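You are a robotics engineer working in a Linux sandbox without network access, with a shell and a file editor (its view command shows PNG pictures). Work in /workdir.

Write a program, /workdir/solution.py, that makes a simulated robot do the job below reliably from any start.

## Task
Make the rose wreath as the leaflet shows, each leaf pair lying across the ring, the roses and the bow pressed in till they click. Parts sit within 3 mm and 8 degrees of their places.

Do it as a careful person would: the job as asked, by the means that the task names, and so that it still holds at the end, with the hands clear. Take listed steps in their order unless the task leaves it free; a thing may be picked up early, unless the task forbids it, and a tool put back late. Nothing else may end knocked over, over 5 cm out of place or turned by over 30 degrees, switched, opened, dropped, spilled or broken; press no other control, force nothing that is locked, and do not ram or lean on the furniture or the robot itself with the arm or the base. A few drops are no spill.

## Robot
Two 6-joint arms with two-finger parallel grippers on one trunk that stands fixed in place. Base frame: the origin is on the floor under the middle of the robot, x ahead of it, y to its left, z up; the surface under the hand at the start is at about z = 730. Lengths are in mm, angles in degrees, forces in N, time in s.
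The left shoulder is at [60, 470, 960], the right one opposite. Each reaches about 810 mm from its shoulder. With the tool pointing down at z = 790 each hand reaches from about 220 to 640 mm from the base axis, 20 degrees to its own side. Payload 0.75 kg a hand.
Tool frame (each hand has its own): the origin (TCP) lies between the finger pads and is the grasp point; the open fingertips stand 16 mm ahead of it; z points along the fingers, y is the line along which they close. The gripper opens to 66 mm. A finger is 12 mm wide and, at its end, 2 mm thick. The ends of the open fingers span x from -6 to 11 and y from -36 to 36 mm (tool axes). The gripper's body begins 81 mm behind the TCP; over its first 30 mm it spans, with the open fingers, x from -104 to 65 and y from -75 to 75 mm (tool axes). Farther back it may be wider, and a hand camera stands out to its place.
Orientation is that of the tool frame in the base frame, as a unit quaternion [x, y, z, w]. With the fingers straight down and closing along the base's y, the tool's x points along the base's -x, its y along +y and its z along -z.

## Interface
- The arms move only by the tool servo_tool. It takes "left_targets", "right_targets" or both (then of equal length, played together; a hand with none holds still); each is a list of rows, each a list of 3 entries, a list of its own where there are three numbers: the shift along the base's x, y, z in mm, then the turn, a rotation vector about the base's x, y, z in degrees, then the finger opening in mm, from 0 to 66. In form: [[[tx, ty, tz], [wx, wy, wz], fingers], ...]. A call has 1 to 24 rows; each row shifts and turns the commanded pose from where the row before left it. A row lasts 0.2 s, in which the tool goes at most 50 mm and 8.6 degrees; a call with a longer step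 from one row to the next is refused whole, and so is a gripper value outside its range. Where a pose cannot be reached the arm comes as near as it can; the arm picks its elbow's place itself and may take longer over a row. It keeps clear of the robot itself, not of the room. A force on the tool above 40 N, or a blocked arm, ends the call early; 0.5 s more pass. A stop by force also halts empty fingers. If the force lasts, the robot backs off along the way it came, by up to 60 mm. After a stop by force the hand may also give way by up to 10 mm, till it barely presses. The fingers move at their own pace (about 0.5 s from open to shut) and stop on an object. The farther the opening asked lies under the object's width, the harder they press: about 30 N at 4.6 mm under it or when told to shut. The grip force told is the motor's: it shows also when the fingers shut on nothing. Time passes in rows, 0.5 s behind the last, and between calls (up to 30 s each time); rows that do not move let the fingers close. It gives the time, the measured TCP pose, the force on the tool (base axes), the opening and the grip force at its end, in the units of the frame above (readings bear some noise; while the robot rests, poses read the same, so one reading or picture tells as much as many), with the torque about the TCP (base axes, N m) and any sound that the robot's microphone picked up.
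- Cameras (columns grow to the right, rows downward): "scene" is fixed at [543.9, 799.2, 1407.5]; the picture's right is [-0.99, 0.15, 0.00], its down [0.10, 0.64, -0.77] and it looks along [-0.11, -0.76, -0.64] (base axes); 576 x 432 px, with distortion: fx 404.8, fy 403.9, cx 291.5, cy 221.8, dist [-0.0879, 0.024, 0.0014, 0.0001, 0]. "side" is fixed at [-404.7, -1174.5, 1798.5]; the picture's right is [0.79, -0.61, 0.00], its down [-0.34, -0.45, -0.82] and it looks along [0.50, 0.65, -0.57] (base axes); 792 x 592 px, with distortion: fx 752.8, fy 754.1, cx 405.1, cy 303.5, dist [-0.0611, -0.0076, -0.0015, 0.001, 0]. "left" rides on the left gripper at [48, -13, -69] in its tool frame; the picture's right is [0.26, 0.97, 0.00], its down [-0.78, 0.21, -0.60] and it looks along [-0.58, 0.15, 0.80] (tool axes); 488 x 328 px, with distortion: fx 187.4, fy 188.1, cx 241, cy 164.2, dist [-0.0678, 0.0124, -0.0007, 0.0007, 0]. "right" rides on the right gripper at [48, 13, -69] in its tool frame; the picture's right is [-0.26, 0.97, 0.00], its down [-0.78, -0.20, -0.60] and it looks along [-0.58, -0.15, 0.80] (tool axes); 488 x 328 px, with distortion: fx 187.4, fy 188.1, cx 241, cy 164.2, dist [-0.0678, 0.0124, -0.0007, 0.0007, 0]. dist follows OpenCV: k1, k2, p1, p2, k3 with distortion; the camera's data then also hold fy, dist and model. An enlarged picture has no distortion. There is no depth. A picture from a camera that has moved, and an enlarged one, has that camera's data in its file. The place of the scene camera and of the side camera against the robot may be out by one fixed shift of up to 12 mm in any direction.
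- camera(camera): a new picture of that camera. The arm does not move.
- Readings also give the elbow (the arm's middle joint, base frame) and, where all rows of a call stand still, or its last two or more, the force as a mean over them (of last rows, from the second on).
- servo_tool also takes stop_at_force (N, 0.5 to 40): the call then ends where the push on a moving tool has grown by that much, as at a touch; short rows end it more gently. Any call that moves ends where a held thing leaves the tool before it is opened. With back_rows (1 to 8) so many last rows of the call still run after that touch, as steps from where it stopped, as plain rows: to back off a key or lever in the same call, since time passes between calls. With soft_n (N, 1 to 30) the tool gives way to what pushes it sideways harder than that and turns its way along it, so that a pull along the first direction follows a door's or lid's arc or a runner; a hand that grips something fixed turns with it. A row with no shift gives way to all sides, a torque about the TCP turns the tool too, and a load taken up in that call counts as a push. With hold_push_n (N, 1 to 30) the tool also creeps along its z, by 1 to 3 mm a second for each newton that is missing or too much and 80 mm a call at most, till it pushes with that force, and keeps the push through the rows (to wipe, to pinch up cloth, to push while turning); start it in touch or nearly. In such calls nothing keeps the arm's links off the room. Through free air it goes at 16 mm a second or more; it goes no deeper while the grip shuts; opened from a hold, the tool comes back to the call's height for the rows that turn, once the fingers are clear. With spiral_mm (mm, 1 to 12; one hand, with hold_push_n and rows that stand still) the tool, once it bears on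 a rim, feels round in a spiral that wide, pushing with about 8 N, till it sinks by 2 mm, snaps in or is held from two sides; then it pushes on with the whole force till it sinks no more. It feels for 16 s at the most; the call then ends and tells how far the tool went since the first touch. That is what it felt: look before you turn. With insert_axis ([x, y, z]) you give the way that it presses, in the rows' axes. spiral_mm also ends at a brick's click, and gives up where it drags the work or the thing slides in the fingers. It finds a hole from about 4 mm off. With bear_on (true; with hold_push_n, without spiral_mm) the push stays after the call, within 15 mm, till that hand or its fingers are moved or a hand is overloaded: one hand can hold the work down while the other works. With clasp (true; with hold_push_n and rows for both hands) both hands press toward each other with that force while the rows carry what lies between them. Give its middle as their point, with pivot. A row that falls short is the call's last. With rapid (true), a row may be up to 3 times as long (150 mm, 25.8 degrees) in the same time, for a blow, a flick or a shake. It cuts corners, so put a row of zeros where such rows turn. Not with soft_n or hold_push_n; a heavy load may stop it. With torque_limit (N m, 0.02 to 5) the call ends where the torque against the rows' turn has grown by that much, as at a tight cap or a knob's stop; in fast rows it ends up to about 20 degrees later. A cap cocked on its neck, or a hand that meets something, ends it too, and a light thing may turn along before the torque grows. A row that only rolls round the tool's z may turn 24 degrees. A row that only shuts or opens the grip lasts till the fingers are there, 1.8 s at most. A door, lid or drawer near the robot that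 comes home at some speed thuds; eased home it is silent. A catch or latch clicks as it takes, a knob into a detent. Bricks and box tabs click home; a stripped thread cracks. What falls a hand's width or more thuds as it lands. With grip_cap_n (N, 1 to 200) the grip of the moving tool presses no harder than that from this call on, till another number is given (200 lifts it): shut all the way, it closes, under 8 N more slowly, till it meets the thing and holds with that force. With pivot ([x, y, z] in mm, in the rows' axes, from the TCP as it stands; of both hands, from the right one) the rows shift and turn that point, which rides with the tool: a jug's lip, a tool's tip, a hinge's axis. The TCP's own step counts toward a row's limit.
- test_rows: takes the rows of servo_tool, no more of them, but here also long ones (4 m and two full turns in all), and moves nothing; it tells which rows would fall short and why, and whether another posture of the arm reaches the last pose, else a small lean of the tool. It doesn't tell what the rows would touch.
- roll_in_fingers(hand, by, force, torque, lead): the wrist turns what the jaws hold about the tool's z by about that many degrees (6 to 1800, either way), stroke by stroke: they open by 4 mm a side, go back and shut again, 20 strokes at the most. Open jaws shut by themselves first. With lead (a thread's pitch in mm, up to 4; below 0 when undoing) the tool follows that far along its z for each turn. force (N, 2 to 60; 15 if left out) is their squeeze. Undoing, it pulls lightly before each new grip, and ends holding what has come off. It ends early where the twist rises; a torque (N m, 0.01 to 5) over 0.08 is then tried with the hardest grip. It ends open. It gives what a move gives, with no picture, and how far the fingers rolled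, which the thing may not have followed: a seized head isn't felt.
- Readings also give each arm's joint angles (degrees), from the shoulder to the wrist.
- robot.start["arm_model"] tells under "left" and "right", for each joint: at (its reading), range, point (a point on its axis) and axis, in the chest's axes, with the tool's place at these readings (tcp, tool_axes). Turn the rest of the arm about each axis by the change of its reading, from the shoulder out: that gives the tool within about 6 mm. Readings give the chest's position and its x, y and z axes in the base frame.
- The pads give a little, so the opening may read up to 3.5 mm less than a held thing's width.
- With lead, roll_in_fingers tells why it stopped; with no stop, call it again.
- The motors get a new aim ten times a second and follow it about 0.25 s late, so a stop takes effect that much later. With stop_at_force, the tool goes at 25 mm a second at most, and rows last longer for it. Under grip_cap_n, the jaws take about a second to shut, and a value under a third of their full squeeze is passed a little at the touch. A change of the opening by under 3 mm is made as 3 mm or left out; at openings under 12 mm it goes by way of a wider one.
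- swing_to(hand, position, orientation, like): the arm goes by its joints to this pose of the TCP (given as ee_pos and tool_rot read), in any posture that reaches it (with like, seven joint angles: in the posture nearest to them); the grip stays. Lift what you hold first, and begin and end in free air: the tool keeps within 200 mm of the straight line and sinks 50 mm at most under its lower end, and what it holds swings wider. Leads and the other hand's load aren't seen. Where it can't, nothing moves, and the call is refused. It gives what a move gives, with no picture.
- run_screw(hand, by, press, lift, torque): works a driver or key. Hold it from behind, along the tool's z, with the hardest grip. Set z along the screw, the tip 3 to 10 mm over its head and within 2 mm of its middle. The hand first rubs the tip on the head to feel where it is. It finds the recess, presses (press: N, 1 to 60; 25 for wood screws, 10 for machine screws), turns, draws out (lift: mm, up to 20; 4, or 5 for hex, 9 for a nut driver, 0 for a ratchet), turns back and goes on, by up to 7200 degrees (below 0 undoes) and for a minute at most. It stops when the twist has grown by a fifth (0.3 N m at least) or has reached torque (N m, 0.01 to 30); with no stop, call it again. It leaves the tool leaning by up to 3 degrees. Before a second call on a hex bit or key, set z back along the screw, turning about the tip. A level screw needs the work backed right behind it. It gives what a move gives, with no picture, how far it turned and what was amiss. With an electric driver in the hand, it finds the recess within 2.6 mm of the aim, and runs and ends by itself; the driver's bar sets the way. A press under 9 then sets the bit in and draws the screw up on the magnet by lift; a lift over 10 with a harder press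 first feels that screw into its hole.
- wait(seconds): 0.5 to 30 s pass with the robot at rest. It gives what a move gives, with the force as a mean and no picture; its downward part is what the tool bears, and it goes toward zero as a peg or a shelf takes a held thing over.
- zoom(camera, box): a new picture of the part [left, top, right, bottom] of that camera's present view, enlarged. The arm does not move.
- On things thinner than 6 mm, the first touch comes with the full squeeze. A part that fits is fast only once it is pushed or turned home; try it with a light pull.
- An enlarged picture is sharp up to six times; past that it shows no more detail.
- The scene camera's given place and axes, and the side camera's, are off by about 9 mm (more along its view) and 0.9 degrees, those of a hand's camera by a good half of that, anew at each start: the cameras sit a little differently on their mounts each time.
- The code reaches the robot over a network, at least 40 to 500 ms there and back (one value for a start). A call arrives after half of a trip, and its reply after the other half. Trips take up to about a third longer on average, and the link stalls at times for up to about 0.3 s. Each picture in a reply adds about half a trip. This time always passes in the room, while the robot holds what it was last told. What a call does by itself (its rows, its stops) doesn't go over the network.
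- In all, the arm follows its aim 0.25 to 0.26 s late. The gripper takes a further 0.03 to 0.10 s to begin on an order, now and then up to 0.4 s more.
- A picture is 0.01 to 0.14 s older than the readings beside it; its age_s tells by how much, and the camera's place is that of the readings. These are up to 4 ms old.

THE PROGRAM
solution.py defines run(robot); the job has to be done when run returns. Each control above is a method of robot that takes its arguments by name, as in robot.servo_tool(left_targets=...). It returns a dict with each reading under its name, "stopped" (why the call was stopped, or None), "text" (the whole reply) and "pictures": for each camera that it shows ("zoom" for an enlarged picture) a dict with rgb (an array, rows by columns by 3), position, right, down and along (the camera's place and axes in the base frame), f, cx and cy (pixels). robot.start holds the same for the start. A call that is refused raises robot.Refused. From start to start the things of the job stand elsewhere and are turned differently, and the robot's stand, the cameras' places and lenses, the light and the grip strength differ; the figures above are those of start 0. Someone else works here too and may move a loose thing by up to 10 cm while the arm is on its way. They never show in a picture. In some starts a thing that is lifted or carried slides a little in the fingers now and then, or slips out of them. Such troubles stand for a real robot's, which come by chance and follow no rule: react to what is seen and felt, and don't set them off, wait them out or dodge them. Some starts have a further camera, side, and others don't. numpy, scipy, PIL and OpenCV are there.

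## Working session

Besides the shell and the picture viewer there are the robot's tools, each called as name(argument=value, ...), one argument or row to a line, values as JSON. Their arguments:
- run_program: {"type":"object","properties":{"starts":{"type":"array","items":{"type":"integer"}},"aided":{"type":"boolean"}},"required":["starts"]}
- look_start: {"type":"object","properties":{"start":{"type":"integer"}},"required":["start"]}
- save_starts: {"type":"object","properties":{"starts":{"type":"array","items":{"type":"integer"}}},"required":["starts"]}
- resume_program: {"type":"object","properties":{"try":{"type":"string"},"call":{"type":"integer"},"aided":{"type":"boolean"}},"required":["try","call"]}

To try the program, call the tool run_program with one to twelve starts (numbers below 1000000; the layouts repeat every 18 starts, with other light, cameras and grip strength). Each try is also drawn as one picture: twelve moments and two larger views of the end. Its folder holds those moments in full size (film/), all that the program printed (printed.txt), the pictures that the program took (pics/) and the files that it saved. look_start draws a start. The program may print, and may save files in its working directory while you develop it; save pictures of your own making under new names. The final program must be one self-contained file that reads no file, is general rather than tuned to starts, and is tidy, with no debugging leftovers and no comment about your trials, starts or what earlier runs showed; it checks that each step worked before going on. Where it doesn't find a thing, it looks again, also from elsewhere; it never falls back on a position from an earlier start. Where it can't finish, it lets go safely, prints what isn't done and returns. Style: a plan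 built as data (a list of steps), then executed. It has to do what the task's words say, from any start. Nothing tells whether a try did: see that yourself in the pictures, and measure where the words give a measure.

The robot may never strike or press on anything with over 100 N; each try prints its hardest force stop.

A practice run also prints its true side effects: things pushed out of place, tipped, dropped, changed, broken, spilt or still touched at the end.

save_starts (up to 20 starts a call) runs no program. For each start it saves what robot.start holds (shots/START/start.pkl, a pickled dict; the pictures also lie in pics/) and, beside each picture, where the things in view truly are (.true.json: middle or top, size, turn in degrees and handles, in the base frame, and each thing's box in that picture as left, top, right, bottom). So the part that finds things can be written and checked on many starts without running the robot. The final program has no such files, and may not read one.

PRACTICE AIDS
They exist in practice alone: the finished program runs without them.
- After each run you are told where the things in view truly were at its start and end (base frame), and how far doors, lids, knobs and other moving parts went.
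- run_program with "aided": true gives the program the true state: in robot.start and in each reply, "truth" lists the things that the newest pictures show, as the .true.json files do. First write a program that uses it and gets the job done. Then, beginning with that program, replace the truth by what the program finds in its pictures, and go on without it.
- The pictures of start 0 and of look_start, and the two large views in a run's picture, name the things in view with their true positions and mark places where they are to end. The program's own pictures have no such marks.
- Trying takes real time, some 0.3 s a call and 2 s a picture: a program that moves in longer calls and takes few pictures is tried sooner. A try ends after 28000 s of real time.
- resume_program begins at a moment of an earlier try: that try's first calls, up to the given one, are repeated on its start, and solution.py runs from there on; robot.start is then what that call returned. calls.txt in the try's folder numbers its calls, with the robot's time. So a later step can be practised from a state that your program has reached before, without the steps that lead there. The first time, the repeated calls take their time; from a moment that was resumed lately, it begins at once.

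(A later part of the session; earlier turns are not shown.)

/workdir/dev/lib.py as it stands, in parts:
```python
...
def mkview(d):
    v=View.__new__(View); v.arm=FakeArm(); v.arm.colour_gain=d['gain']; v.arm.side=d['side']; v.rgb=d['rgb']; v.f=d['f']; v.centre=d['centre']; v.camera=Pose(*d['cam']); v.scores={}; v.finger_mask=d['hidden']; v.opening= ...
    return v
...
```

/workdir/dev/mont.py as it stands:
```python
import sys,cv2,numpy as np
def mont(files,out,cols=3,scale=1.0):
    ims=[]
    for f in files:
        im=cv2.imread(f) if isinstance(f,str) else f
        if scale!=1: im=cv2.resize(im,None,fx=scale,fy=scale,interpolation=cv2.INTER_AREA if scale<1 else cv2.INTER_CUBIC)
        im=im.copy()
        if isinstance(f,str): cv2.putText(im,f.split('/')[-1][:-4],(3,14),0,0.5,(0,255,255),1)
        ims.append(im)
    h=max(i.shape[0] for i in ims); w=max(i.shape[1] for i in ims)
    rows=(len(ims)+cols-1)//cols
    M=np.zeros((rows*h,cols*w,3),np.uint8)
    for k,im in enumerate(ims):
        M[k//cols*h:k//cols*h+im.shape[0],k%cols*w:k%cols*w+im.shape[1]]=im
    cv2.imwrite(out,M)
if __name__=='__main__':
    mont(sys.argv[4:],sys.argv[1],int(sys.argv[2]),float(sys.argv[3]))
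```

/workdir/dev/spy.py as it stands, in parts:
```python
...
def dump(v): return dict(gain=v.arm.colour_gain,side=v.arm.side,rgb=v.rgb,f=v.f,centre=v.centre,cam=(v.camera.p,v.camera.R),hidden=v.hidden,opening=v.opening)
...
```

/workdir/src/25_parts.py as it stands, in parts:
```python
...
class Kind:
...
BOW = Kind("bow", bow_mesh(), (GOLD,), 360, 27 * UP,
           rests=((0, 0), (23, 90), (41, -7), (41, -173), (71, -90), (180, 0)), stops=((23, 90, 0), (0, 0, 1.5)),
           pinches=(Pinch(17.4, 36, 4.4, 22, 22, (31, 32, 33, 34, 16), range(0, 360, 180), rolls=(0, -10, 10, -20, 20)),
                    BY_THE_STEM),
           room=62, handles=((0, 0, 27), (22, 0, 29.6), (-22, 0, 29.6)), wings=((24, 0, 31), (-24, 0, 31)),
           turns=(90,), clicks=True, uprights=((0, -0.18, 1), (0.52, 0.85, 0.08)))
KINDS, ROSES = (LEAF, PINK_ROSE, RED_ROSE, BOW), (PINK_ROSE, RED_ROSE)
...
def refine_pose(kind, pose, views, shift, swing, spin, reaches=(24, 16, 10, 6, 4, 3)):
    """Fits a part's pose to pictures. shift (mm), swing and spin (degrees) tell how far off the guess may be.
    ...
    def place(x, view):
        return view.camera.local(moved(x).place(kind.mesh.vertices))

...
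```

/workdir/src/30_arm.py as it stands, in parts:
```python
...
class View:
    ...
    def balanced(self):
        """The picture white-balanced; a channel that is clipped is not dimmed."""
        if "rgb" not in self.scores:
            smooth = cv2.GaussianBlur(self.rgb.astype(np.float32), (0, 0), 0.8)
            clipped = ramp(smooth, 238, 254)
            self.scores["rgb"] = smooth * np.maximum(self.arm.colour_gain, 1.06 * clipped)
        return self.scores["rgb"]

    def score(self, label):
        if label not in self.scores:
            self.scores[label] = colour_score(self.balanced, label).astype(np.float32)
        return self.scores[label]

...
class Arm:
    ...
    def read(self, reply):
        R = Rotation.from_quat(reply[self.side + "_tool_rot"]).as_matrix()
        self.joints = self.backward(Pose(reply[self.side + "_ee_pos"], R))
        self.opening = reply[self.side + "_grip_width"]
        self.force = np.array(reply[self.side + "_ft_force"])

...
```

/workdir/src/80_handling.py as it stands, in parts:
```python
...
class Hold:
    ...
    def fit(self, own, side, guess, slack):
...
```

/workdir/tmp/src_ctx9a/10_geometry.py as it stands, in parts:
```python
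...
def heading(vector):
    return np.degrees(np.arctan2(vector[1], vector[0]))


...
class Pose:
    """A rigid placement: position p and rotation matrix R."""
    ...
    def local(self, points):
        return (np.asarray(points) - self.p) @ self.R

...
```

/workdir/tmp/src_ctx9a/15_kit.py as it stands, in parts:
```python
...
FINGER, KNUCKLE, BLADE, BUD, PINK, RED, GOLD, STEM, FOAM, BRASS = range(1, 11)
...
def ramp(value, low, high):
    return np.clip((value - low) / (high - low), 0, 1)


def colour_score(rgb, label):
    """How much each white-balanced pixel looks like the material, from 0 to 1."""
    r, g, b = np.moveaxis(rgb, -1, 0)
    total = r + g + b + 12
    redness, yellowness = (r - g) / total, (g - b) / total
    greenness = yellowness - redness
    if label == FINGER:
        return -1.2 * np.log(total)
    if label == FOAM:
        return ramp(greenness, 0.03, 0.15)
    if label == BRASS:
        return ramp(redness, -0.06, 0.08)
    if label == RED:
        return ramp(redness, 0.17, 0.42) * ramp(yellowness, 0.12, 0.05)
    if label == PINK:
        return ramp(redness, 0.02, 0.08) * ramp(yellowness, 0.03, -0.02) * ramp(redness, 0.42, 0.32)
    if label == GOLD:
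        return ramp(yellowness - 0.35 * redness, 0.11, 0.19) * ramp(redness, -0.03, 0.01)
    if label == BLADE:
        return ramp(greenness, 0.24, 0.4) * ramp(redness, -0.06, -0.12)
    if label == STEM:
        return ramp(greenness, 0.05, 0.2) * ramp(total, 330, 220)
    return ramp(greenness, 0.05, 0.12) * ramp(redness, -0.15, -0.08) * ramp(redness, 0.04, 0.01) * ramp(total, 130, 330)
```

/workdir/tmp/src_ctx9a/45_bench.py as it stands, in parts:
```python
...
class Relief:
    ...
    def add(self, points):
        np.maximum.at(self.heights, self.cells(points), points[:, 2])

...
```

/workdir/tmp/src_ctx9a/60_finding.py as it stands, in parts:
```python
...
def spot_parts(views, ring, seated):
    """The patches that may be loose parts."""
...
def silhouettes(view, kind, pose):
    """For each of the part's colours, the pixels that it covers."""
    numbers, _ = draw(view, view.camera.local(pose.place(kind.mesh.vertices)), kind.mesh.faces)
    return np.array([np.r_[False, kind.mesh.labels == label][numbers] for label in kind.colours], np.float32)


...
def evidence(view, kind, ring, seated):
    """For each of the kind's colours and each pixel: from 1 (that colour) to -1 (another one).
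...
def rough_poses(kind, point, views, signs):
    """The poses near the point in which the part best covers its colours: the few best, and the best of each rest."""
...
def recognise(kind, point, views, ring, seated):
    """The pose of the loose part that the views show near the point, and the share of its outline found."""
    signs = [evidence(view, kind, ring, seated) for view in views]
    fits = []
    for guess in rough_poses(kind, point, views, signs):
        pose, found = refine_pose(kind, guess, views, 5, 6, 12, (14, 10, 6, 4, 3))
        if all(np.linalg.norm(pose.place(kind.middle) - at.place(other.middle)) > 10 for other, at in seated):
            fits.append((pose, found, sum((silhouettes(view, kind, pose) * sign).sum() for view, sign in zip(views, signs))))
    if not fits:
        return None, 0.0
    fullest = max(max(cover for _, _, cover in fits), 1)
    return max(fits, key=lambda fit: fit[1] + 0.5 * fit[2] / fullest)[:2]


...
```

```bash
cd /workdir && cat dev/trace.py; python3 dev/mont.py tmp/m.png 1 1 runs/038_start3/o083_rec.jpg runs/038_start3/o157_rec.jpg
```

```text
def wrapf(owner,name,after=None,before=None):
    f=getattr(owner,name) if not isinstance(owner,dict) else owner[name]
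    def g(*a,**k):
        if before: before(*a,**k)
        r=f(*a,**k)
        if after: after(r,*a,**k)
        return r
    if isinstance(owner,dict): owner[name]=g
    else: setattr(owner,name,g)
GL=globals(); PICS=True
def P(*a): print('  #%d'%G.robot.n,*a)
def save(tag,ims):
    if PICS: cv2.imwrite('o%03d_%s.jpg'%(G.robot.n,tag),np.hstack(ims),[cv2.IMWRITE_JPEG_QUALITY,90])
wrapf(Workshop,'find_ring',lambda r,s:(set_off(s.ring),P('ring',s.ring.p,'off',G.off)))
wrapf(Workshop,'survey',lambda r,s:P('survey',[(t.kind.name[:4],t.point[:2].round().tolist(),round(t.share,2)) for t in s.sightings]))
def _rec(r,kind,point,views,ring,seated):
    G.recs.append(dict(n=G.robot.n,kind=kind.name,point=point,views=[dump(v) for v in views],ring=(ring.p,ring.R),seated=[(k.name,p.p,p.R) for k,p in seated],truth=G.robot.truth,off=G.off))
    P('recognise %.2f'%r[1],pstr(kind,r[0]) if r[0] else point)
    if r[1]<0.7: save('rec',[overlay(v,v.camera.local(r[0].place(kind.mesh.vertices)),kind.mesh,kind.colours+(STEM,)) if r[0] else v.rgb[...,::-1] for v in views])
wrapf(GL,'recognise',_rec)
def gstr(g):
    return 'spin %.0f pitch %.0f h %.1f'%(heading(g.R[:,1])-90,np.degrees(np.arctan2(-g.R[2,0],-g.R[2,2])),g.place(PINCH_POINT)[2])
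wrapf(Workshop,'choose_route',lambda r,s,kind,pose,holes,stops:P('route %.2f'%r.cost,r.arm.side,'hole',r.place.hole,gstr(r.grasp.closed),'roll %.0f'%np.linalg.norm(turn_of(r.grasp.open.R@r.grasp.closed.R.T)),'picklean %.0f'%(180-(pose@r.grasp.open).tilt),'margins %.0f %.0f'%(r.arm.margin(pose@r.grasp.open),r.arm.margin(r.place.pose@r.grasp.closed)),r.place.pose.p,'tilt %.0f w %.0f'%(r.place.pose.tilt,r.grasp.pinch.width),'TOPPLE'*r.place.topples,'SNATCH %.1f at %s cva %.0f'%(r.grasp.cost,r.grasp.open.place(PINCH_POINT),wrap(heading((pose@r.grasp.open).R[:,1])-heading(pose.axis),180)) if not r.grasp.pinch.heights else ''))
def _ref(r,kind,pose,views,*a,**k):
    if len(views)==1:
        P('refine %.2f d'%r[1],r[0].place(kind.middle)-pose.place(kind.middle),pstr(kind,r[0])); v=views[0]
        save('ref',[overlay(v,v.camera.local(r[0].place(kind.mesh.vertices)),kind.mesh,kind.colours+(STEM,))])
wrapf(GL,'refine_pose',_ref)
def _fit(r,s,own,side,guess,slack): G.fits=getattr(G,'fits',[])+[r[0]]; G.views=(own,side)
wrapf(Hold,'fit',_fit)
_sight=Hold.sight
def sight(s,side=None,guesses=()):
    G.fits=[]; old=s.held
    try: _sight(s,side,guesses)
    finally:
        own,side=G.views; pts=s.shape(s.held,s.squash); L=s.kind.colours+(STEM,); goal=getattr(G,'goal',None)
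        P('sight f',' '.join('%.2f'%f for f in G.fits),'g',s.arm.opening,'sq %.2f'%s.squash,'dheld',s.held.p-old.p,turn_of(s.held.R@old.R.T),'off',s.offset,*(['rel',s.pose.p-goal.p,'rot',turn_of(s.pose.R@goal.R.T),'F',s.arm.force,tstr(s.pose.p+16*UP)[10:]] if side is not None else [pstr(s.kind,s.pose)]))
        ims=[overlay(own,s.arm.mount.local(pts),s.kind.mesh,L)]
        if side is not None:
            im=overlay(side,side.camera.local(s.arm.pose().place(pts)+s.offset),s.kind.mesh,L)
            for q in side.project(goal.p+6.3*circle(16)): cv2.circle(im,tuple(np.round(q*16).astype(int)),12,(255,0,255),-1,cv2.LINE_AA,4)
            ims.append(im)
        save('sight',ims)
Hold.sight=sight
def _br(s,goal,height,**k):
    if height>6.5 or not hasattr(G,'goal') or np.linalg.norm(goal.p-G.goal.p)>5: G.goal=goal
wrapf(Hold,'bring',lambda r,s,goal,height,**k:P('bring',height,'rel',s.pose.p-goal.p),_br)
def _eye(r,view,hole,search):
    if search in (5,12) and hasattr(G,'goal') and np.linalg.norm(hole-G.goal.p)<1e-6:
        if r is None: P('no eyelet'); save('noeye',[view.rgb[...,::-1]])
        else: G.goal=Pose(view.on_level(r,RING_TOP),G.goal.R); P('eyelet moved',G.goal.p-hole)
wrapf(GL,'find_eyelet',_eye)
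def _s0(*a,**k): G.n0=G.robot.n
wrapf(GL,'settle',lambda r,arm,tool,tol,**k:P('settle',tol,'calls',G.robot.n-G.n0,arm.pose().place(FINGERTIP)-tool.place(FINGERTIP)),_s0)
wrapf(GL,'lookout',lambda r,ob,relief,tool,part,point,things:P('lookout',(r@ob.mount).p-point,'margin %.0f'%ob.margin(r)))
wrapf(GL,'press',lambda r,arm,relief,kind,pose,lead:P('PRESS',r,arm.side,'lean %.0f'%(180-arm.pose().tilt),tstr(pose.p+20*UP)))
def _mv(r,s,pose,pace=40,floor=None,touching=False):
    if r: P('move stopped',s.side,r[:100])
wrapf(Arm,'move',_mv)
wrapf(Hold,'twist',lambda r,s,d,sink=0:P('twist %.1f sink %.1f'%(d,sink),s.pose.p,'F',s.arm.force))
wrapf(Workshop,'put_down',lambda r,s,pose:P('PUTDOWN',pose.p,'tilt %.0f'%pose.tilt))
wrapf(Arm,'bear',lambda r,s,pose,pt,f:P('  bear %d'%-f[2],'at',s.pose().place(pt),'aim',pose.place(pt)[:2],'F',s.force,r or ''))
wrapf(GL,'has_own_colour',lambda r,*a:r or P('WRONG COLOUR'))
wrapf(GL,'way_out',lambda r,*a:r.any() and P('WAYOUT',r))
wrapf(GL,'track_ring',lambda r,arm,ring:P('track',r.p-ring.p,'%.1f'%heading(r.R[:,0])))
def _sp(r,views,ring,seated): G.keep.append(dict(n=G.robot.n,views=[dump(v) for v in views],ring=(ring.p,ring.R),seated=[(k.name,p.p,p.R) for k,p in seated],truth=G.robot.truth,off=G.off))
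wrapf(GL,'spot_parts',_sp)
wrapf(Workshop,'topple',lambda r,s,tool:P('TOPPLED g',G.g0),lambda s,tool:setattr(G,'g0',s.hold.arm.opening))
run=spied(run)
wrapf(GL,'push_round',lambda r,route,kind,pose,d:P('PUSHED %.1f'%d,route.arm.side,'cost %.1f lean %.0f wing %.0f spin %.0f open %d->%d used %.1f'%(route.cost,180-(pose@route.grasp.open).tilt,np.linalg.norm((pose@route.grasp.open).place(PINCH_POINT)[:2]-G.shop.ring.p[:2]),wrap(heading(route.grasp.closed.R[:,1])-90,180),route.grasp.pinch.opening,route.grasp.pinch.width,G.co),'goal %.1f'%(heading(pose.R[:,0])+d)))
wrapf(GL,'between_fingers',lambda r,*a:len(r) and setattr(G,'co',(r[:,1].min()+r[:,1].max())/2))
wrapf(Workshop,'__init__',lambda r,s,robot:setattr(G,'shop',s))
```

View /workdir/tmp/m.png

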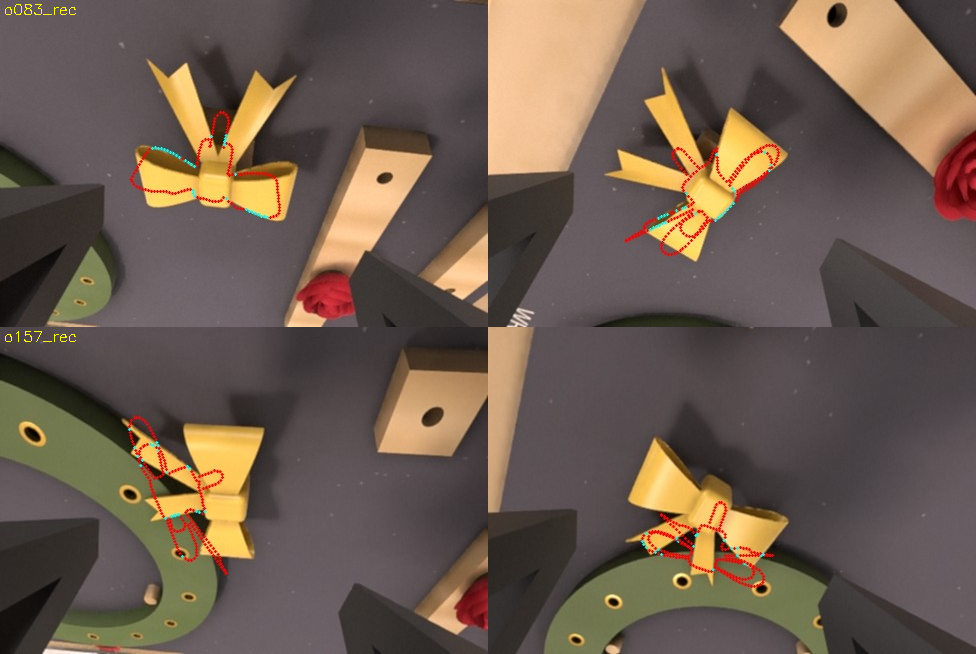

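```bash
cd /workdir && ls dev; cat dev/mc.py | head -50; grep -l recs.pkl dev/*.py tmp/*.py
```

```text
askew.py
bowtest.py
calfit.py
fingerfit.py
kin.py
knuckle.py
leaffit.py
lib.py
mc.py
mc2.py
mont.py
pecks.py
pecks2.py
push.py
quiet.py
r.sh
ringfit.py
s.sh
series.py
shapefit.py
sil.py
spy.py
stiff.py
t.py
torture.py
trace.py
turns.py
x1.py
x10.py
x11.py
x2.py
x3.py
x4.py
x5.py
x6.py
x7.py
x8.py
x9.py
xbase.py
xid.py
xlib.py
xmove.py
exec(open('/workdir/dev/lib.py').read())
import time
st=pickle.load(open('/workdir/shots/0/start.pkl','rb'))
class R: start=st
def shop_at(x,y):
    s=Workshop(R); s.ring=Pose([x,y,752]); return s
def gstr(g):
    return 'spin %.0f pitch %.0f h %.1f'%(heading(g.R[:,1])-90,np.degrees(np.arctan2(-g.R[2,0],-g.R[2,2])),g.place(PINCH_POINT)[2])
def seat_all(s,holes):
    for kind,hs in LEAFLET:
        for h in hs:
            if h in holes: s.seated[h]=kind,s.ring.inverse()@seats(s.ring,kind,h)[0].pose
dev/series.py
dev/spy.py
tmp/b1.py
```

```bash
cd /workdir && cat dev/lib.py tmp/b1.py dev/series.py
```

```text
import glob,sys,pickle
sys.path.insert(0,'/workdir/dev')
from mont import mont
for f in sorted(glob.glob('/workdir/src/*.py')): exec(compile(open(f).read(),f,'exec'))
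np.set_printoptions(suppress=True,linewidth=200,precision=2)
class FakeArm:
    pass
def mkview(d):
    v=View.__new__(View); v.arm=FakeArm(); v.arm.colour_gain=d['gain']; v.arm.side=d['side']; v.rgb=d['rgb']; v.f=d['f']; v.centre=d['centre']; v.camera=Pose(*d['cam']); v.scores={}; v.finger_mask=d['hidden']; v.opening=d.get('opening',66)
    return v
def overlay(v,pts,mesh,labels,crop=None):
    im=np.ascontiguousarray(v.rgb[...,::-1]).copy()
    for lab,at,n,f in outline(v,pts,mesh,labels):
        gap,drop=find_edges(v,lab,at,n,3)
        for a,g,d in zip(at,gap,drop): cv2.circle(im,tuple(np.round(a*16).astype(int)),14,(255,255,0) if d>.3 and abs(g)<1.5 else (0,0,255),-1,cv2.LINE_AA,4)
    return im
class FakeRobot:
    def __init__(s,start): s.start=start
def views006():
    st,log=pickle.load(open('/workdir/runs/006_start0/log.pkl','rb')); o=pickle.load(open('/workdir/runs/010_start0/out.pkl','rb'))
    arms={}
    for h in ('left','right'):
        a=arms[h]=Arm(FakeRobot(st),h); a.errors,p,R,a.colour_gain=o['cal'][h]; a.mount=Pose(p,R)
    out=[]
    for i,(name,k,r,last,dt) in enumerate(log):
        if name!='zoom': continue
        a=arms[k['camera']]; pic=r['pictures']['zoom']; a.read(last)
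        R=Rotation.from_matrix(np.array([pic[k] for k in ("right","down","along")]).T).as_matrix()
        a.joints=a.backward(Pose(pic['position'],R)@MOUNTS[a.side].inverse()); v=View(a,pic); v.i=i; out.append(v)
    return out,np.array(o['ring'][0])-[469,0,752]
import sys; sys.path.insert(0,'dev')
from lib import *
out=[]
for d in sorted(glob.glob('runs/03[0-6]_start*')):
    try: recs=pickle.load(open(d+'/recs.pkl','rb'))
    except Exception: continue
    seen=[]
    for r in recs:
        if r['kind']!='bow': continue
        t=[t for t in r['truth'] if t['name']=='ribbon bow']
        if not t: continue
        t=t[0]; c=np.array(t['centre'])+r['off']
        if c[2]>770 or np.linalg.norm((c-r['point'])[:2])>35: continue
        if sum(np.linalg.norm(c-s)<2 for s in seen)>=2: continue
        seen.append(c)
        views=[mkview(v) for v in r['views']]; ring=Pose(*r['ring'])
        K={k.name:k for k in KINDS}; seated=[(K[k],Pose(p,R)) for k,p,R in r['seated']]
        pose,f=recognise(BOW,r['point'],views,ring,seated)
        if pose is None: continue
        up=pose.R[2]
        ok=abs(pose.tilt-t['tilt'])<4
        print(d[5:],r['n'],'%.2f tilt %.0f bearing %.0f true tilt %s z %.0f tipz %.1f low %.1f'%(f,pose.tilt,heading(up),t['tilt'],c[2],pose.p[2],pose.place(BOW.mesh.vertices)[:,2].min()),'' if ok else 'BAD',flush=True)
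        out.append(dict(d=d,r=r,p=pose.p,R=pose.R,ok=ok,tilt=t['tilt'],f=f))
pickle.dump(out,open('tmp/bows.pkl','wb'))
import pickle,sys,numpy as np
for d in sys.argv[1:]:
    R=pickle.load(open(d+'/recs.pkl','rb'))+pickle.load(open(d+'/keep.pkl','rb')); R.sort(key=lambda r:r['n'])
    last={}; print(d)
    for r in R:
        c=r['ring'][0]
        for t in r['truth']:
            p=np.array(t['centre'])+r['off']-c
            if t['name'] in('leaf pair','ribbon bow') and abs(np.hypot(*p[:2])-103)<14 and t['tilt']<4 and 2<=p[2]<=6:
                a=np.degrees(np.arctan2(p[1],p[0])); h=round(a/(360/14))%14
                e=(t['yaw']-a-(90 if h==7 else 0)+90)%180-90; rot=(a-h*360/14+180)%360-180
                if h not in last or abs(e-last[h])>3: print('  #%d hole %d err %.0f ringrot %.1f'%(r['n'],h,e,rot)) if h in last else 0; last[h]=e
```

```bash
cd /workdir && cat > tmp/c1.py <<'E'
import sys; sys.path.insert(0,'dev')
from lib import *
recs=pickle.load(open('runs/038_start3/recs.pkl','rb'))
ims=[]
for r in recs:
    if r['n'] not in (83,157,118): continue
    views=[mkview(v) for v in r['views']]; ring=Pose(*r['ring'])
    K={k.name:k for k in KINDS}; seated=[(K[k],Pose(p,R)) for k,p,R in r['seated']]
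    print(r['n'],r['point'],[t['centre'] for t in r['truth'] if 'bow' in t['name']],r['off'])
    signs=[evidence(v,BOW,ring,seated) for v in views]
    for g in rough_poses(BOW,r['point'],views,signs):
        p,f=refine_pose(BOW,g,views,5,6,12,(14,10,6,4,3))
        print('  ',g.place(BOW.middle),'%.0f %.0f'%(g.tilt,heading(g.R[:,0])),'->',p.place(BOW.middle),'%.0f %.0f %.2f'%(p.tilt,heading(p.R[:,0]),f))
    ims.append(np.hstack([np.hstack([v.rgb[...,::-1],np.repeat(((s[0]+1)*127).astype(np.uint8)[...,None],3,2)]) for v,s in zip(views,signs)]))
cv2.imwrite('tmp/m.png',cv2.resize(np.vstack(ims),None,fx=.7,fy=.7))
E
python3 tmp/c1.py
```

```text
83 [364.91 210.93 757.  ] [[350.0, 200.0, 756.0]] [0.51 3.33 0.  ]
   [360.91 204.93 768.  ] 23 -80 -> [364.36 203.5  765.99] 0 -90 0.70
   [370.91 196.93 753.  ] 71 -100 -> [368.8  199.91 758.55] 72 -98 0.19
   [368.91 202.93 756.  ] 71 -80 -> [367.27 204.46 760.44] 73 -81 0.20
   [370.91 202.93 756.  ] 0 -80 -> [364.36 203.49 765.92] 1 -90 0.70
   [370.91 196.93 753.  ] 71 -120 -> [372.57 193.92 744.47] 77 -121 0.17
   [366.91 224.93 765.  ] 71 -160 -> [370.77 225.58 762.26] 72 -161 0.07
   [364.91 202.93 765.  ] 41 -98 -> [364.28 202.31 760.13] 20 -93 0.37
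   [366.91 208.93 747.  ] 41 -82 -> [368.89 211.58 747.66] 41 -78 0.19
   [362.91 202.93 768.  ] 180 80 -> [363.18 203.54 769.88] 146 90 0.49
118 [364.76 219.24 757.  ] [[350.0, 200.0, 756.0]] [0.51 3.33 0.  ]
   [368.76 205.24 750.  ] 41 -82 -> [364.91 203.6  764.05] 5 -89 0.63
   [364.76 207.24 765.  ] 0 -80 -> [364.31 203.55 766.11] 0 -90 0.77
   [360.76 207.24 774.  ] 23 -80 -> [364.28 203.55 766.18] 0 -90 0.77
   [362.76 211.24 774.  ] 41 -62 -> [362.8  207.7  770.44] 36 -78 0.24
   [360.76 197.24 765.  ] 0 -100 -> [364.29 203.55 766.1 ] 0 -90 0.78
   [360.76 205.24 774.  ] 180 100 -> [364.16 202.8  772.12] 176 92 0.33
   [354.76 203.24 747.  ] 71 140 -> [353.99 203.47 747.76] 78 140 0.15
   [350.76 207.24 771.  ] 41 62 -> [352.2  205.38 771.58] 35 68 0.11
157 [401.11 134.34 757.  ] [[396.0, 113.0, 753.0]] [0.51 3.33 0.  ]
   [395.11 130.34 765.  ] 0 0 -> [396.51 130.25 763.27] 0 0 0.77
   [387.11 126.34 777.  ] 71 -140 -> [386.25 125.21 777.44] 66 -146 0.15
   [393.11 116.34 768.  ] 71 -120 -> [396.07 115.24 767.75] 64 -121 0.16
   [399.11 120.34 768.  ] 41 -42 -> [402.12 115.58 764.39] 43 -49 0.21
   [411.11  98.34 747.  ] 71 -160 -> [410.23 100.5  746.34] 64 -169 0.13
   [399.11 114.34 759.  ] 41 -22 -> [401.9  111.21 752.88] 48 -54 0.18
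   [395.11 130.34 765.  ] 180 180 -> [396.46 130.41 768.61] 180 -180 0.38
   [391.11 120.34 765.  ] 41 102 -> [393.73 116.37 756.14] 38 106 0.20
   [395.11 130.34 759.  ] 23 -0 -> [396.31 130.9  764.05] 16 -0 0.40
```

View /workdir/tmp/m.png

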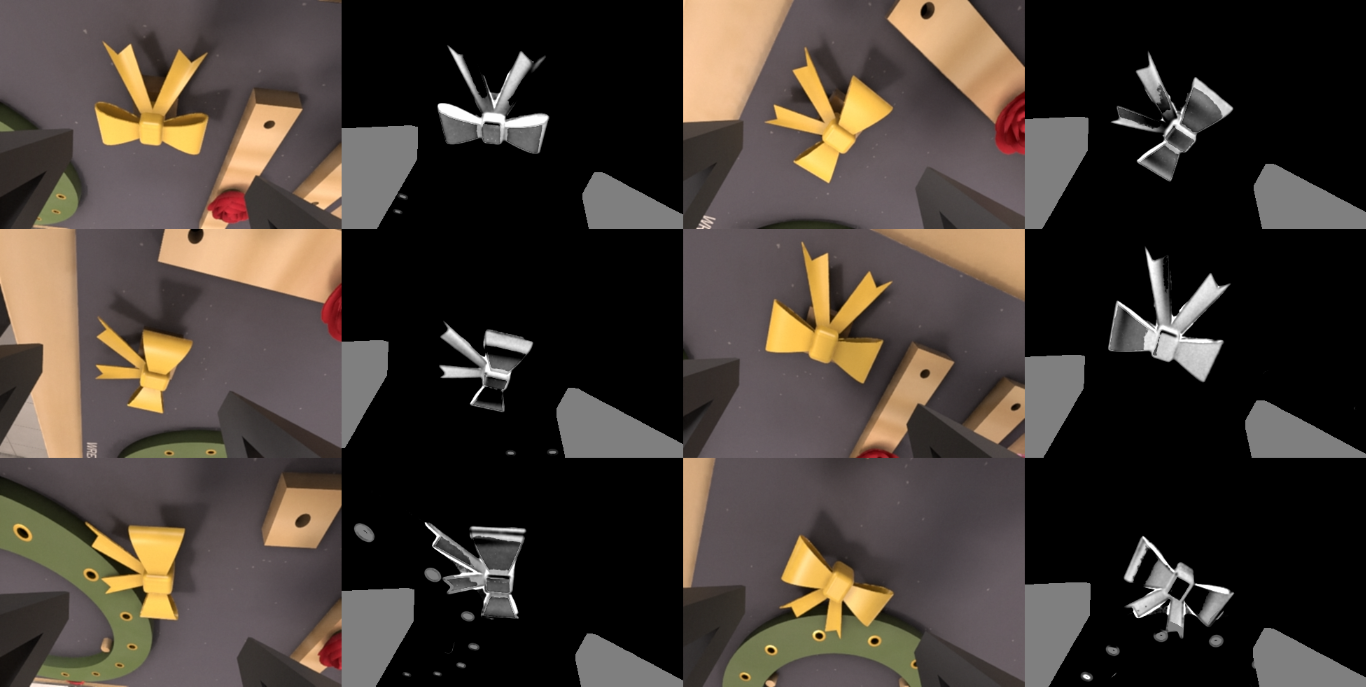

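```bash
cd /workdir && cat > tmp/c2.py <<'E'
import sys; sys.path.insert(0,'dev')
from lib import *
seen=set()
for d in sorted(glob.glob('runs/03[0-8]_start*'))[::-1]:
    st=d.split('start')[1]
    if st in seen: continue
    try: recs=pickle.load(open(d+'/recs.pkl','rb'))
    except Exception: continue
    for r in recs:
        if r['kind']!='bow': continue
        t=[t for t in r['truth'] if t['name']=='ribbon bow']
        if not t: continue
        t=t[0]; c=np.array(t['centre'])+r['off']
        views=[mkview(v) for v in r['views']]; ring=Pose(*r['ring'])
        signs=[evidence(v,BOW,ring,[]) for v in views]
        pose,f=max((refine_pose(BOW,g,views,5,6,12,(14,10,6,4,3)) for g in rough_poses(BOW,r['point'],views,signs)),key=lambda x:x[1])
        if f<0.65: continue
        a=[];b=[];br=[]
        for v in views:
            R,G_,B=np.moveaxis(v.balanced,-1,0); T=R+G_+B+12; red=(R-G_)/T; yel=(G_-B)/T; F=yel-.35*red
            s=silhouettes(v,BOW,pose)[0].astype(np.uint8)
            i=(cv2.erode(s,np.ones((5,5)))>0)&~v.hidden; o=(cv2.dilate(s,np.ones((11,11)))==0)&~v.hidden&(red>0.03)&(yel>0.03)
            a.append(F[i]); b.append(F[o]); br.append(T[i])
        a=np.concatenate(a); b=np.concatenate(b)
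        print(d[5:],views[0].arm.side,'gain',views[0].arm.colour_gain,'gold',np.percentile(a,[2,10,50,90])*100,'T',np.median(np.concatenate(br)).round(),'wood',np.percentile(b,[10,50,90,98])*100 if len(b)>500 else '',flush=True)
        seen.add(st); break
E
python3 tmp/c2.py
```

```text
038_start3 left gain [0.9  1.   1.09] gold [ 8.56 11.77 14.44 18.52] T 575.0 wood [3.25 4.4  5.88 6.37]
038_start2 left gain [0.93 1.   1.14] gold [15.65 16.99 18.26 23.29] T 386.0 wood [3.17 4.92 6.22 8.14]
038_start14 left gain [1.   1.   1.06] gold [15.46 16.36 17.76 18.54] T 458.0 wood [ 4.04  4.98  5.98 13.91]
038_start13 left gain [0.98 1.   1.07] gold [ 6.24  9.93 17.3  18.99] T 550.0 wood [2.9  4.21 5.89 6.94]
038_start11 left gain [0.89 1.   1.21] gold [10.33 13.63 17.26 20.23] T 345.0 wood [3.62 5.19 6.57 9.54]
036_start9 left gain [0.95 1.   1.13] gold [12.2  15.94 18.6  19.64] T 355.0 wood [4.12 5.2  6.25 7.7 ]
036_start0 left gain [1.05 1.   0.99] gold [13.45 15.29 18.59 19.81] T 504.0 wood [4.36 5.55 7.06 7.56]
035_start6 left gain [0.92 1.   1.14] gold [14.52 17.53 19.41 20.43] T 364.0 wood [4.24 5.48 6.79 8.42]
035_start4 left gain [0.87 1.   1.17] gold [ 9.78 12.33 16.47 19.36] T 468.0 wood [3.68 5.76 6.82 7.61]
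035_start1 left gain [0.96 1.   1.04] gold [ 8.81 13.42 18.18 20.12] T 287.0 wood [3.5  4.43 5.65 6.8 ]
033_start35 left gain [0.96 1.   1.  ] gold [ 9.96 13.34 17.25 19.81] T 405.0 wood [3.71 4.64 6.5  7.18]
033_start34 left gain [0.95 1.   1.11] gold [ 9.88 14.12 17.84 19.81] T 424.0 wood [4.4  6.06 7.01 7.92]
033_start32 left gain [1.01 1.   1.05] gold [15.75 17.05 18.27 19.17] T 354.0 wood [4.42 5.4  6.49 7.86]
033_start31 left gain [0.93 1.   1.11] gold [ 7.8  10.56 18.   19.81] T 362.0 wood [3.8  4.93 6.71 8.44]
033_start29 left gain [0.89 1.   1.14] gold [10.85 13.4  16.88 19.46] T 418.0 wood [4.07 5.51 6.55 7.76]
033_start27 left gain [0.93 1.   1.13] gold [13.23 16.37 18.02 19.47] T 454.0 wood [3.69 5.63 6.65 7.81]
033_start26 left gain [1.02 1.   1.04] gold [13.64 15.32 17.12 18.13] T 387.0 wood [3.42 4.8  5.86 7.98]
033_start21 left gain [0.94 1.   1.15] gold [11.41 13.65 17.05 19.63] T 399.0 wood [4.1  4.89 6.2  7.02]
033_start18 left gain [0.97 1.   1.11] gold [12.62 14.47 17.39 20.09] T 406.0 wood [4.01 4.85 6.17 7.06]
```

```bash
cd /workdir && python3 - <<'E'
import re
p='src/60_finding.py'; s=open(p).read()
s=s.replace("fit[1] + 0.5 * fit[2] / fullest)[:2]","fit[1] + 0.5 * ramp(fit[2], 0, fullest))[:2]")
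open(p,'w').write(s)
E
cat > tmp/c3.py <<'E'
import sys; sys.path.insert(0,'dev')
import lib
from lib import *
cs=lib.colour_score
def use(lo,hi):
    def f(rgb,label):
        if label!=GOLD: return cs(rgb,label)
        r,g,b=np.moveaxis(rgb,-1,0); T=r+g+b+12; red=(r-g)/T; yel=(g-b)/T
        return ramp(yel-.35*red,lo,hi)*ramp(red,-.03,.01)
    lib.colour_score=f
K={k.name:k for k in KINDS}
OPT=((.11,.19),(.085,.155),(.07,.14))
for d in sorted(glob.glob('runs/03[3-8]_start*')):
    try: keep=pickle.load(open(d+'/keep.pkl','rb'))
    except Exception: continue
    for r in keep[:2]:
        t=[t for t in r['truth'] if t['name']=='ribbon bow']
        out=[]
        for o in OPT:
            use(*o)
            views=[mkview(v) for v in r['views']]; ring=Pose(*r['ring']); seated=[(K[k],Pose(p,R)) for k,p,R in r['seated']]
            S=spot_parts(views,ring,seated)
            out.append(str([(ring.local(s.point)[:2].round().astype(int).tolist(),round(s.share,2)) for s in S if s.kind is BOW])+' n%d'%len(S))
        print(d[5:],r['n'],' | '.join(out),flush=True)
E
python3 tmp/c3.py
```

```text
033_start18 78 [([70, 195], 0.55)] n15 | [([71, 197], 0.77)] n15 | [([71, 198], 0.85)] n15
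033_start18 446 [([70, 196], 0.58)] n7 | [([71, 196], 0.75)] n7 | [([71, 196], 0.81)] n7
033_start21 78 [([-104, 206], 0.2)] n14 | [([-112, 204], 0.56)] n14 | [([-112, 202], 0.78)] n14
033_start26 78 [([-48, 169], 0.63)] n15 | [([-48, 170], 0.89)] n15 | [([-49, 170], 0.97)] n15
033_start26 398 [([-49, 169], 0.64)] n8 | [([-49, 170], 0.81)] n8 | [([-49, 170], 0.87)] n8
033_start27 78 [([-52, 182], 0.7)] n15 | [([-52, 181], 0.84)] n15 | [([-52, 181], 0.88)] n15
033_start27 200 [([-51, 182], 0.77)] n12 | [([-51, 182], 0.89)] n12 | [([-51, 182], 0.94)] n12
033_start29 78 [([-63, 192], 0.29)] n15 | [([-63, 187], 0.82)] n15 | [([-63, 187], 0.95)] n15
033_start29 338 [([-62, 188], 0.59)] n9 | [([-63, 188], 0.91)] n9 | [([-64, 188], 0.98)] n9
033_start31 78 [([-123, 176], 0.52)] n14 | [([-125, 173], 0.83)] n14 | [([-125, 173], 0.94)] n14
033_start32 75 [([24, 189], 0.62)] n14 | [([23, 190], 0.87)] n14 | [([23, 191], 0.94)] n14
033_start32 410 [([25, 190], 0.63)] n8 | [([24, 190], 0.83)] n8 | [([23, 190], 0.9)] n8
033_start34 71 [([-50, 184], 0.71)] n15 | [([-49, 184], 0.87)] n15 | [([-50, 183], 0.92)] n15
033_start35 78 [([-99, 184], 0.35)] n15 | [([-100, 178], 0.68)] n15 | [([-100, 179], 0.82)] n15
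033_start35 160 [([-100, 181], 0.57)] n14 | [([-99, 181], 0.87)] n14 | [([-99, 181], 0.95)] n14
034_start0 78 [([70, 193], 0.52)] n15 | [([71, 196], 0.75)] n15 | [([71, 197], 0.83)] n15
034_start1 78 [([-137, 181], 0.69)] n15 | [([-137, 181], 0.9)] n15 | [([-137, 180], 0.97)] n15
034_start2 75 [([-62, 187], 0.63)] n14 | [([-62, 187], 0.78)] n14 | [([-61, 187], 0.83)] n14
034_start2 374 [([-61, 187], 0.66)] n9 | [([-61, 187], 0.84)] n9 | [([-61, 187], 0.9)] n9
034_start4 65 [([-22, 197], 0.36)] n14 | [([-20, 198], 0.72)] n14 | [([-20, 199], 0.78)] n14
034_start4 218 [([-21, 198], 0.59)] n10 | [([-20, 198], 0.78)] n10 | [([-19, 198], 0.85)] n10
034_start6 75 [([-31, 199], 0.66)] n13 | [([-32, 199], 0.89)] n13 | [([-33, 200], 0.99)] n13
035_start0 78 [([70, 194], 0.52)] n15 | [([70, 196], 0.74)] n15 | [([71, 197], 0.81)] n15
035_start1 78 [([-136, 182], 0.71)] n15 | [([-136, 181], 0.91)] n15 | [([-136, 181], 0.98)] n15
035_start2 75 [([-62, 186], 0.62)] n14 | [([-61, 187], 0.78)] n14 | [([-61, 187], 0.83)] n14
035_start2 370 [([-61, 187], 0.68)] n9 | [([-61, 186], 0.83)] n9 | [([-61, 186], 0.9)] n9
035_start4 65 [([-22, 196], 0.34)] n14 | [([-20, 198], 0.73)] n14 | [([-20, 198], 0.78)] n14
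035_start6 75 [([-30, 200], 0.65)] n14 | [([-32, 200], 0.9)] n14 | [([-32, 201], 0.97)] n14
036_start0 78 [([69, 194], 0.53)] n15 | [([70, 197], 0.74)] n15 | [([71, 197], 0.82)] n15
036_start0 230 [([69, 196], 0.55)] n11 | [([70, 196], 0.72)] n11 | [([70, 197], 0.78)] n11
036_start11 78 [([-65, 193], 0.25)] n15 | [([-63, 187], 0.81)] n15 | [([-64, 186], 0.94)] n15
036_start11 255 [([-61, 188], 0.54)] n11 | [([-63, 188], 0.92)] n11 | [([-64, 187], 1.01)] n11
036_start13 78 [([-123, 175], 0.36)] n14 | [([-125, 172], 0.69)] n14 | [([-126, 171], 0.78)] n14
036_start13 233 [([-121, 173], 0.66)] n11 | [([-122, 172], 0.9)] n11 | [([-122, 172], 0.97)] n11
036_start14 75 [([24, 189], 0.64)] n14 | [([22, 190], 0.89)] n14 | [([22, 191], 0.96)] n14
036_start14 178 [([25, 190], 0.65)] n12 | [([24, 190], 0.84)] n12 | [([24, 190], 0.9)] n12
036_start2 75 [([-62, 186], 0.64)] n14 | [([-62, 187], 0.78)] n14 | [([-62, 186], 0.83)] n14
036_start2 226 [([-62, 187], 0.66)] n11 | [([-62, 187], 0.83)] n11 | [([-62, 186], 0.88)] n11
036_start3 78 [([-104, 208], 0.2)] n14 | [([-110, 204], 0.57)] n14 | [([-110, 201], 0.78)] n14
036_start3 240 [([-111, 204], 0.55)] n10 | [([-111, 203], 0.93)] n10 | [([-111, 203], 1.01)] n10
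036_start9 78 [([-56, 179], 0.53)] n15 | [([-54, 181], 0.77)] n15 | [([-53, 181], 0.84)] n15
036_start9 235 [([-55, 180], 0.53)] n11 | [([-54, 182], 0.74)] n11 | [([-54, 181], 0.81)] n11Traceback (most recent call last):
  File "/workdir/tmp/c3.py", line 17, in <module>
    t=[t for t in r['truth'] if t['name']=='ribbon bow']
                  ~^^^^^^^^^
KeyError: 'truth'
```

```bash
cd /workdir && sed -i 's/ramp(yellowness - 0.35 \* redness, 0.11, 0.19)/ramp(yellowness - 0.35 * redness, 0.075, 0.145)/' src/15_kit.py && cat > tmp/c4.py <<'E'
import sys; sys.path.insert(0,'dev')
from lib import *
K={k.name:k for k in KINDS}
seen=set(); out=[]
part=int(sys.argv[1])
for d in sorted(glob.glob('runs/03[0-8]_start*'))[::-1]:
    st=d.split('start')[1]
    if int(st)%2!=part: continue
    try: recs=pickle.load(open(d+'/recs.pkl','rb'))
    except Exception: continue
    for r in recs:
        key=(st,r['kind'],r['views'][0]['side'])
        if key in seen: continue
        kind=K[r['kind']]
        views=[mkview(v) for v in r['views']]; ring=Pose(*r['ring']); seated=[(K[k],Pose(p,R)) for k,p,R in r['seated']]
        pose,f=recognise(kind,r['point'],views,ring,seated)
        if f<0.55: continue
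        seen.add(key); line=''
        for li,lab in enumerate(kind.colours):
            a=[];px=[]
            for v in views:
                s=silhouettes(v,kind,pose)[li].astype(np.uint8)
                i=(cv2.erode(s,np.ones((5,5)))>0)&~v.hidden
                a.append(v.score(lab)[i]); px.append(v.balanced[i])
            a=np.concatenate(a); line+=' %d: %.2f'%(lab,(a>.5).mean())
            out.append((key,lab,np.concatenate(px)))
        print(key,'%.2f'%f,line,flush=True)
pickle.dump(out,open('tmp/cols%d.pkl'%part,'wb'))
E
(python3 tmp/c4.py 0 > tmp/c4_0.txt & python3 tmp/c4.py 1 > tmp/c4_1.txt; wait); cat tmp/c4_?.txt | sort -k2,3 | awk '{print}' | cut -c1-80
```

```text
('0', 'bow', 'left') 0.95  7: 0.99
('1', 'bow', 'left') 0.87  7: 0.94
('11', 'bow', 'left') 0.90  7: 0.97
('13', 'bow', 'left') 0.89  7: 0.88
('14', 'bow', 'left') 0.93  7: 1.00
('18', 'bow', 'left') 0.93  7: 1.00
('2', 'bow', 'left') 0.90  7: 1.00
('21', 'bow', 'left') 0.85  7: 0.99
('26', 'bow', 'left') 0.92  7: 1.00
('27', 'bow', 'left') 0.91  7: 1.00
('29', 'bow', 'left') 0.90  7: 0.98
('3', 'bow', 'left') 0.86  7: 0.92
('31', 'bow', 'left') 0.89  7: 0.89
('32', 'bow', 'left') 0.94  7: 1.00
('34', 'bow', 'left') 0.89  7: 0.96
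('35', 'bow', 'left') 0.92  7: 0.96
('4', 'bow', 'left') 0.92  7: 0.95
('6', 'bow', 'left') 0.94  7: 1.00
('9', 'bow', 'left') 0.88  7: 0.98
('0', 'bow', 'right') 0.70  7: 0.99
('11', 'bow', 'right') 0.90  7: 1.00
('13', 'bow', 'right') 0.86  7: 0.96
('2', 'bow', 'right') 0.72  7: 0.98
('3', 'bow', 'right') 0.89  7: 1.00
('0', 'leaf pair', 'left') 0.84  3: 1.00 4: 1.00
('0', 'leaf pair', 'right') 0.78  3: 1.00 4: 1.00
('1', 'leaf pair', 'right') 0.66  3: 1.00 4: 0.72
('11', 'leaf pair', 'left') 0.79  3: 1.00 4: 0.94
('11', 'leaf pair', 'right') 0.87  3: 1.00 4: 0.68
('13', 'leaf pair', 'left') 0.91  3: 1.00 4: 0.94
('13', 'leaf pair', 'right') 0.94  3: 1.00 4: 1.00
('14', 'leaf pair', 'left') 0.91  3: 1.00 4: 1.00
('14', 'leaf pair', 'right') 0.96  3: 1.00 4: 1.00
('18', 'leaf pair', 'left') 0.95  3: 1.00 4: 1.00
('18', 'leaf pair', 'right') 0.81  3: 1.00 4: 0.99
('2', 'leaf pair', 'left') 0.89  3: 1.00 4: 0.95
('2', 'leaf pair', 'right') 0.93  3: 1.00 4: 1.00
('21', 'leaf pair', 'left') 0.94  3: 1.00 4: 0.99
('21', 'leaf pair', 'right') 0.95  3: 1.00 4: 0.97
('26', 'leaf pair', 'left') 0.94  3: 1.00 4: 0.96
('26', 'leaf pair', 'right') 0.80  3: 1.00 4: 0.97
('27', 'leaf pair', 'left') 0.92  3: 1.00 4: 0.93
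('27', 'leaf pair', 'right') 0.95  3: 1.00 4: 1.00
('29', 'leaf pair', 'left') 0.89  3: 1.00 4: 0.99
('29', 'leaf pair', 'right') 0.93  3: 1.00 4: 0.94
('3', 'leaf pair', 'right') 0.96  3: 1.00 4: 1.00
('31', 'leaf pair', 'right') 0.89  3: 1.00 4: 0.84
('32', 'leaf pair', 'right') 0.95  3: 1.00 4: 0.98
('34', 'leaf pair', 'right') 0.95  3: 1.00 4: 1.00
('35', 'leaf pair', 'left') 0.90  3: 1.00 4: 1.00
('35', 'leaf pair', 'right') 0.96  3: 1.00 4: 1.00
('4', 'leaf pair', 'right') 0.91  3: 1.00 4: 0.99
('6', 'leaf pair', 'right') 0.95  3: 1.00 4: 0.99
('9', 'leaf pair', 'left') 0.95  3: 1.00 4: 0.96
('9', 'leaf pair', 'right') 0.95  3: 1.00 4: 0.93
('0', 'pink rose', 'left') 0.89  5: 1.00
('0', 'pink rose', 'right') 0.88  5: 1.00
('11', 'pink rose', 'left') 0.91  5: 1.00
('11', 'pink rose', 'right') 0.73  5: 1.00
('14', 'pink rose', 'left') 0.91  5: 1.00
('14', 'pink rose', 'right') 0.86  5: 1.00
('18', 'pink rose', 'left') 0.90  5: 1.00
('18', 'pink rose', 'right') 0.88  5: 1.00
('2', 'pink rose', 'left') 0.93  5: 1.00
('2', 'pink rose', 'right') 0.76  5: 1.00
('21', 'pink rose', 'left') 0.93  5: 1.00
('26', 'pink rose', 'left') 0.93  5: 1.00
('27', 'pink rose', 'left') 0.90  5: 1.00
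('27', 'pink rose', 'right') 0.85  5: 1.00
('29', 'pink rose', 'left') 0.91  5: 1.00
('3', 'pink rose', 'left') 0.93  5: 1.00
('3', 'pink rose', 'right') 0.74  5: 1.00
('31', 'pink rose', 'left') 0.90  5: 1.00
('32', 'pink rose', 'left') 0.91  5: 1.00
('34', 'pink rose', 'left') 0.88  5: 1.00
('35', 'pink rose', 'left') 0.88  5: 1.00
('9', 'pink rose', 'left') 0.89  5: 1.00
('9', 'pink rose', 'right') 0.93  5: 1.00
('0', 'red rose', 'left') 0.92  6: 1.00
('0', 'red rose', 'right') 0.79  6: 1.00
('11', 'red rose', 'left') 0.92  6: 1.00
('11', 'red rose', 'right') 0.88  6: 1.00
('14', 'red rose', 'left') 0.88  6: 1.00
('14', 'red rose', 'right') 0.87  6: 1.00
('18', 'red rose', 'left') 0.93  6: 1.00
('18', 'red rose', 'right') 0.87  6: 1.00
('2', 'red rose', 'left') 0.92  6: 1.00
('2', 'red rose', 'right') 0.82  6: 0.99
('21', 'red rose', 'left') 0.93  6: 1.00
('26', 'red rose', 'left') 0.92  6: 1.00
('27', 'red rose', 'left') 0.91  6: 1.00
('29', 'red rose', 'left') 0.92  6: 1.00
('3', 'red rose', 'left') 0.91  6: 1.00
('3', 'red rose', 'right') 0.82  6: 0.99
('31', 'red rose', 'left') 0.91  6: 1.00
('32', 'red rose', 'left') 0.88  6: 1.00
('34', 'red rose', 'left') 0.92  6: 1.00
('35', 'red rose', 'left') 0.91  6: 1.00
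('9', 'red rose', 'left') 0.93  6: 1.00
('9', 'red rose', 'right') 0.88  6: 1.00
```

```bash
cd /workdir && cat > tmp/c5.py <<'E'
import sys; sys.path.insert(0,'dev')
from lib import *
import time
K={k.name:k for k in KINDS}
for st,ns in ((11,(344,382,420)),(14,(290,329,368)),(2,(118,141,226,460,497)),(13,(177,587,612))):
    recs=pickle.load(open('runs/038_start%d/recs.pkl'%st,'rb'))
    for r in recs:
        if r['n'] not in ns: continue
        t=[t for t in r['truth'] if t['name']=='ribbon bow'][0]
        views=[mkview(v) for v in r['views']]; ring=Pose(*r['ring']); seated=[(K[k],Pose(p,R)) for k,p,R in r['seated']]
        o=''
        for s in (seated,[]):
            t0=time.time(); pose,f=recognise(BOW,r['point'],views,ring,s)
            o+=' | %.2f tilt %.0f bear %.0f yaw %.0f %.1fs'%(f,pose.tilt,heading(pose.R[2]),heading(pose.R[:,0]),time.time()-t0)
        print(st,r['n'],'true',t['tilt'],t['yaw'],o,flush=True)
E
python3 tmp/c5.py
```

```text
11 344 true 125 -92.0  | 0.55 tilt 83 bear -90 yaw 89 1.6s | 0.55 tilt 83 bear -90 yaw 89 1.3s
11 382 true 125 -92.0  | 0.58 tilt 85 bear -90 yaw 89 1.1s | 0.58 tilt 85 bear -90 yaw 89 1.0s
11 420 true 125 -92.0  | 0.49 tilt 82 bear -90 yaw 89 1.1s | 0.49 tilt 82 bear -90 yaw 89 1.3s
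14 290 true 66 -2.0  | 0.23 tilt 39 bear 176 yaw -20 1.3s | 0.32 tilt 32 bear 177 yaw 2 1.3s
14 329 true 66 -2.0  | 0.24 tilt 53 bear -163 yaw -12 1.4s | 0.22 tilt 73 bear -77 yaw -113 1.1s
14 368 true 66 -2.0  | 0.23 tilt 34 bear 175 yaw 6 1.3s | 0.16 tilt 78 bear -88 yaw -104 1.2s
2 118 true 66 -3.0  | 0.25 tilt 51 bear -176 yaw 1 1.5s | 0.27 tilt 53 bear 177 yaw 11 1.3s
2 141 true 66 -3.0  | 0.32 tilt 59 bear -168 yaw -27 1.4s | 0.38 tilt 61 bear -170 yaw -23 1.4s
2 226 true 64 -10.0  | 0.68 tilt 64 bear -174 yaw -10 1.5s | 0.68 tilt 64 bear -174 yaw -10 1.4s
2 460 true 66 42.0  | 0.15 tilt 75 bear -94 yaw -76 1.5s | 0.20 tilt 37 bear 12 yaw 152 1.4s
2 497 true 66 42.0  | 0.20 tilt 76 bear -103 yaw -48 1.5s | 0.25 tilt 71 bear -86 yaw -52 1.4s
13 177 true 180 153.0  | 0.15 tilt 47 bear -16 yaw -47 1.4s | 0.15 tilt 47 bear -16 yaw -47 1.5s
13 587 true 49 -80.0  | 0.39 tilt 157 bear -132 yaw 101 1.6s | 0.63 tilt 47 bear 115 yaw 99 1.8s
13 612 true 49 -80.0  | 0.66 tilt 47 bear 113 yaw 100 1.9s | 0.27 tilt 33 bear 87 yaw 122 1.4s
```

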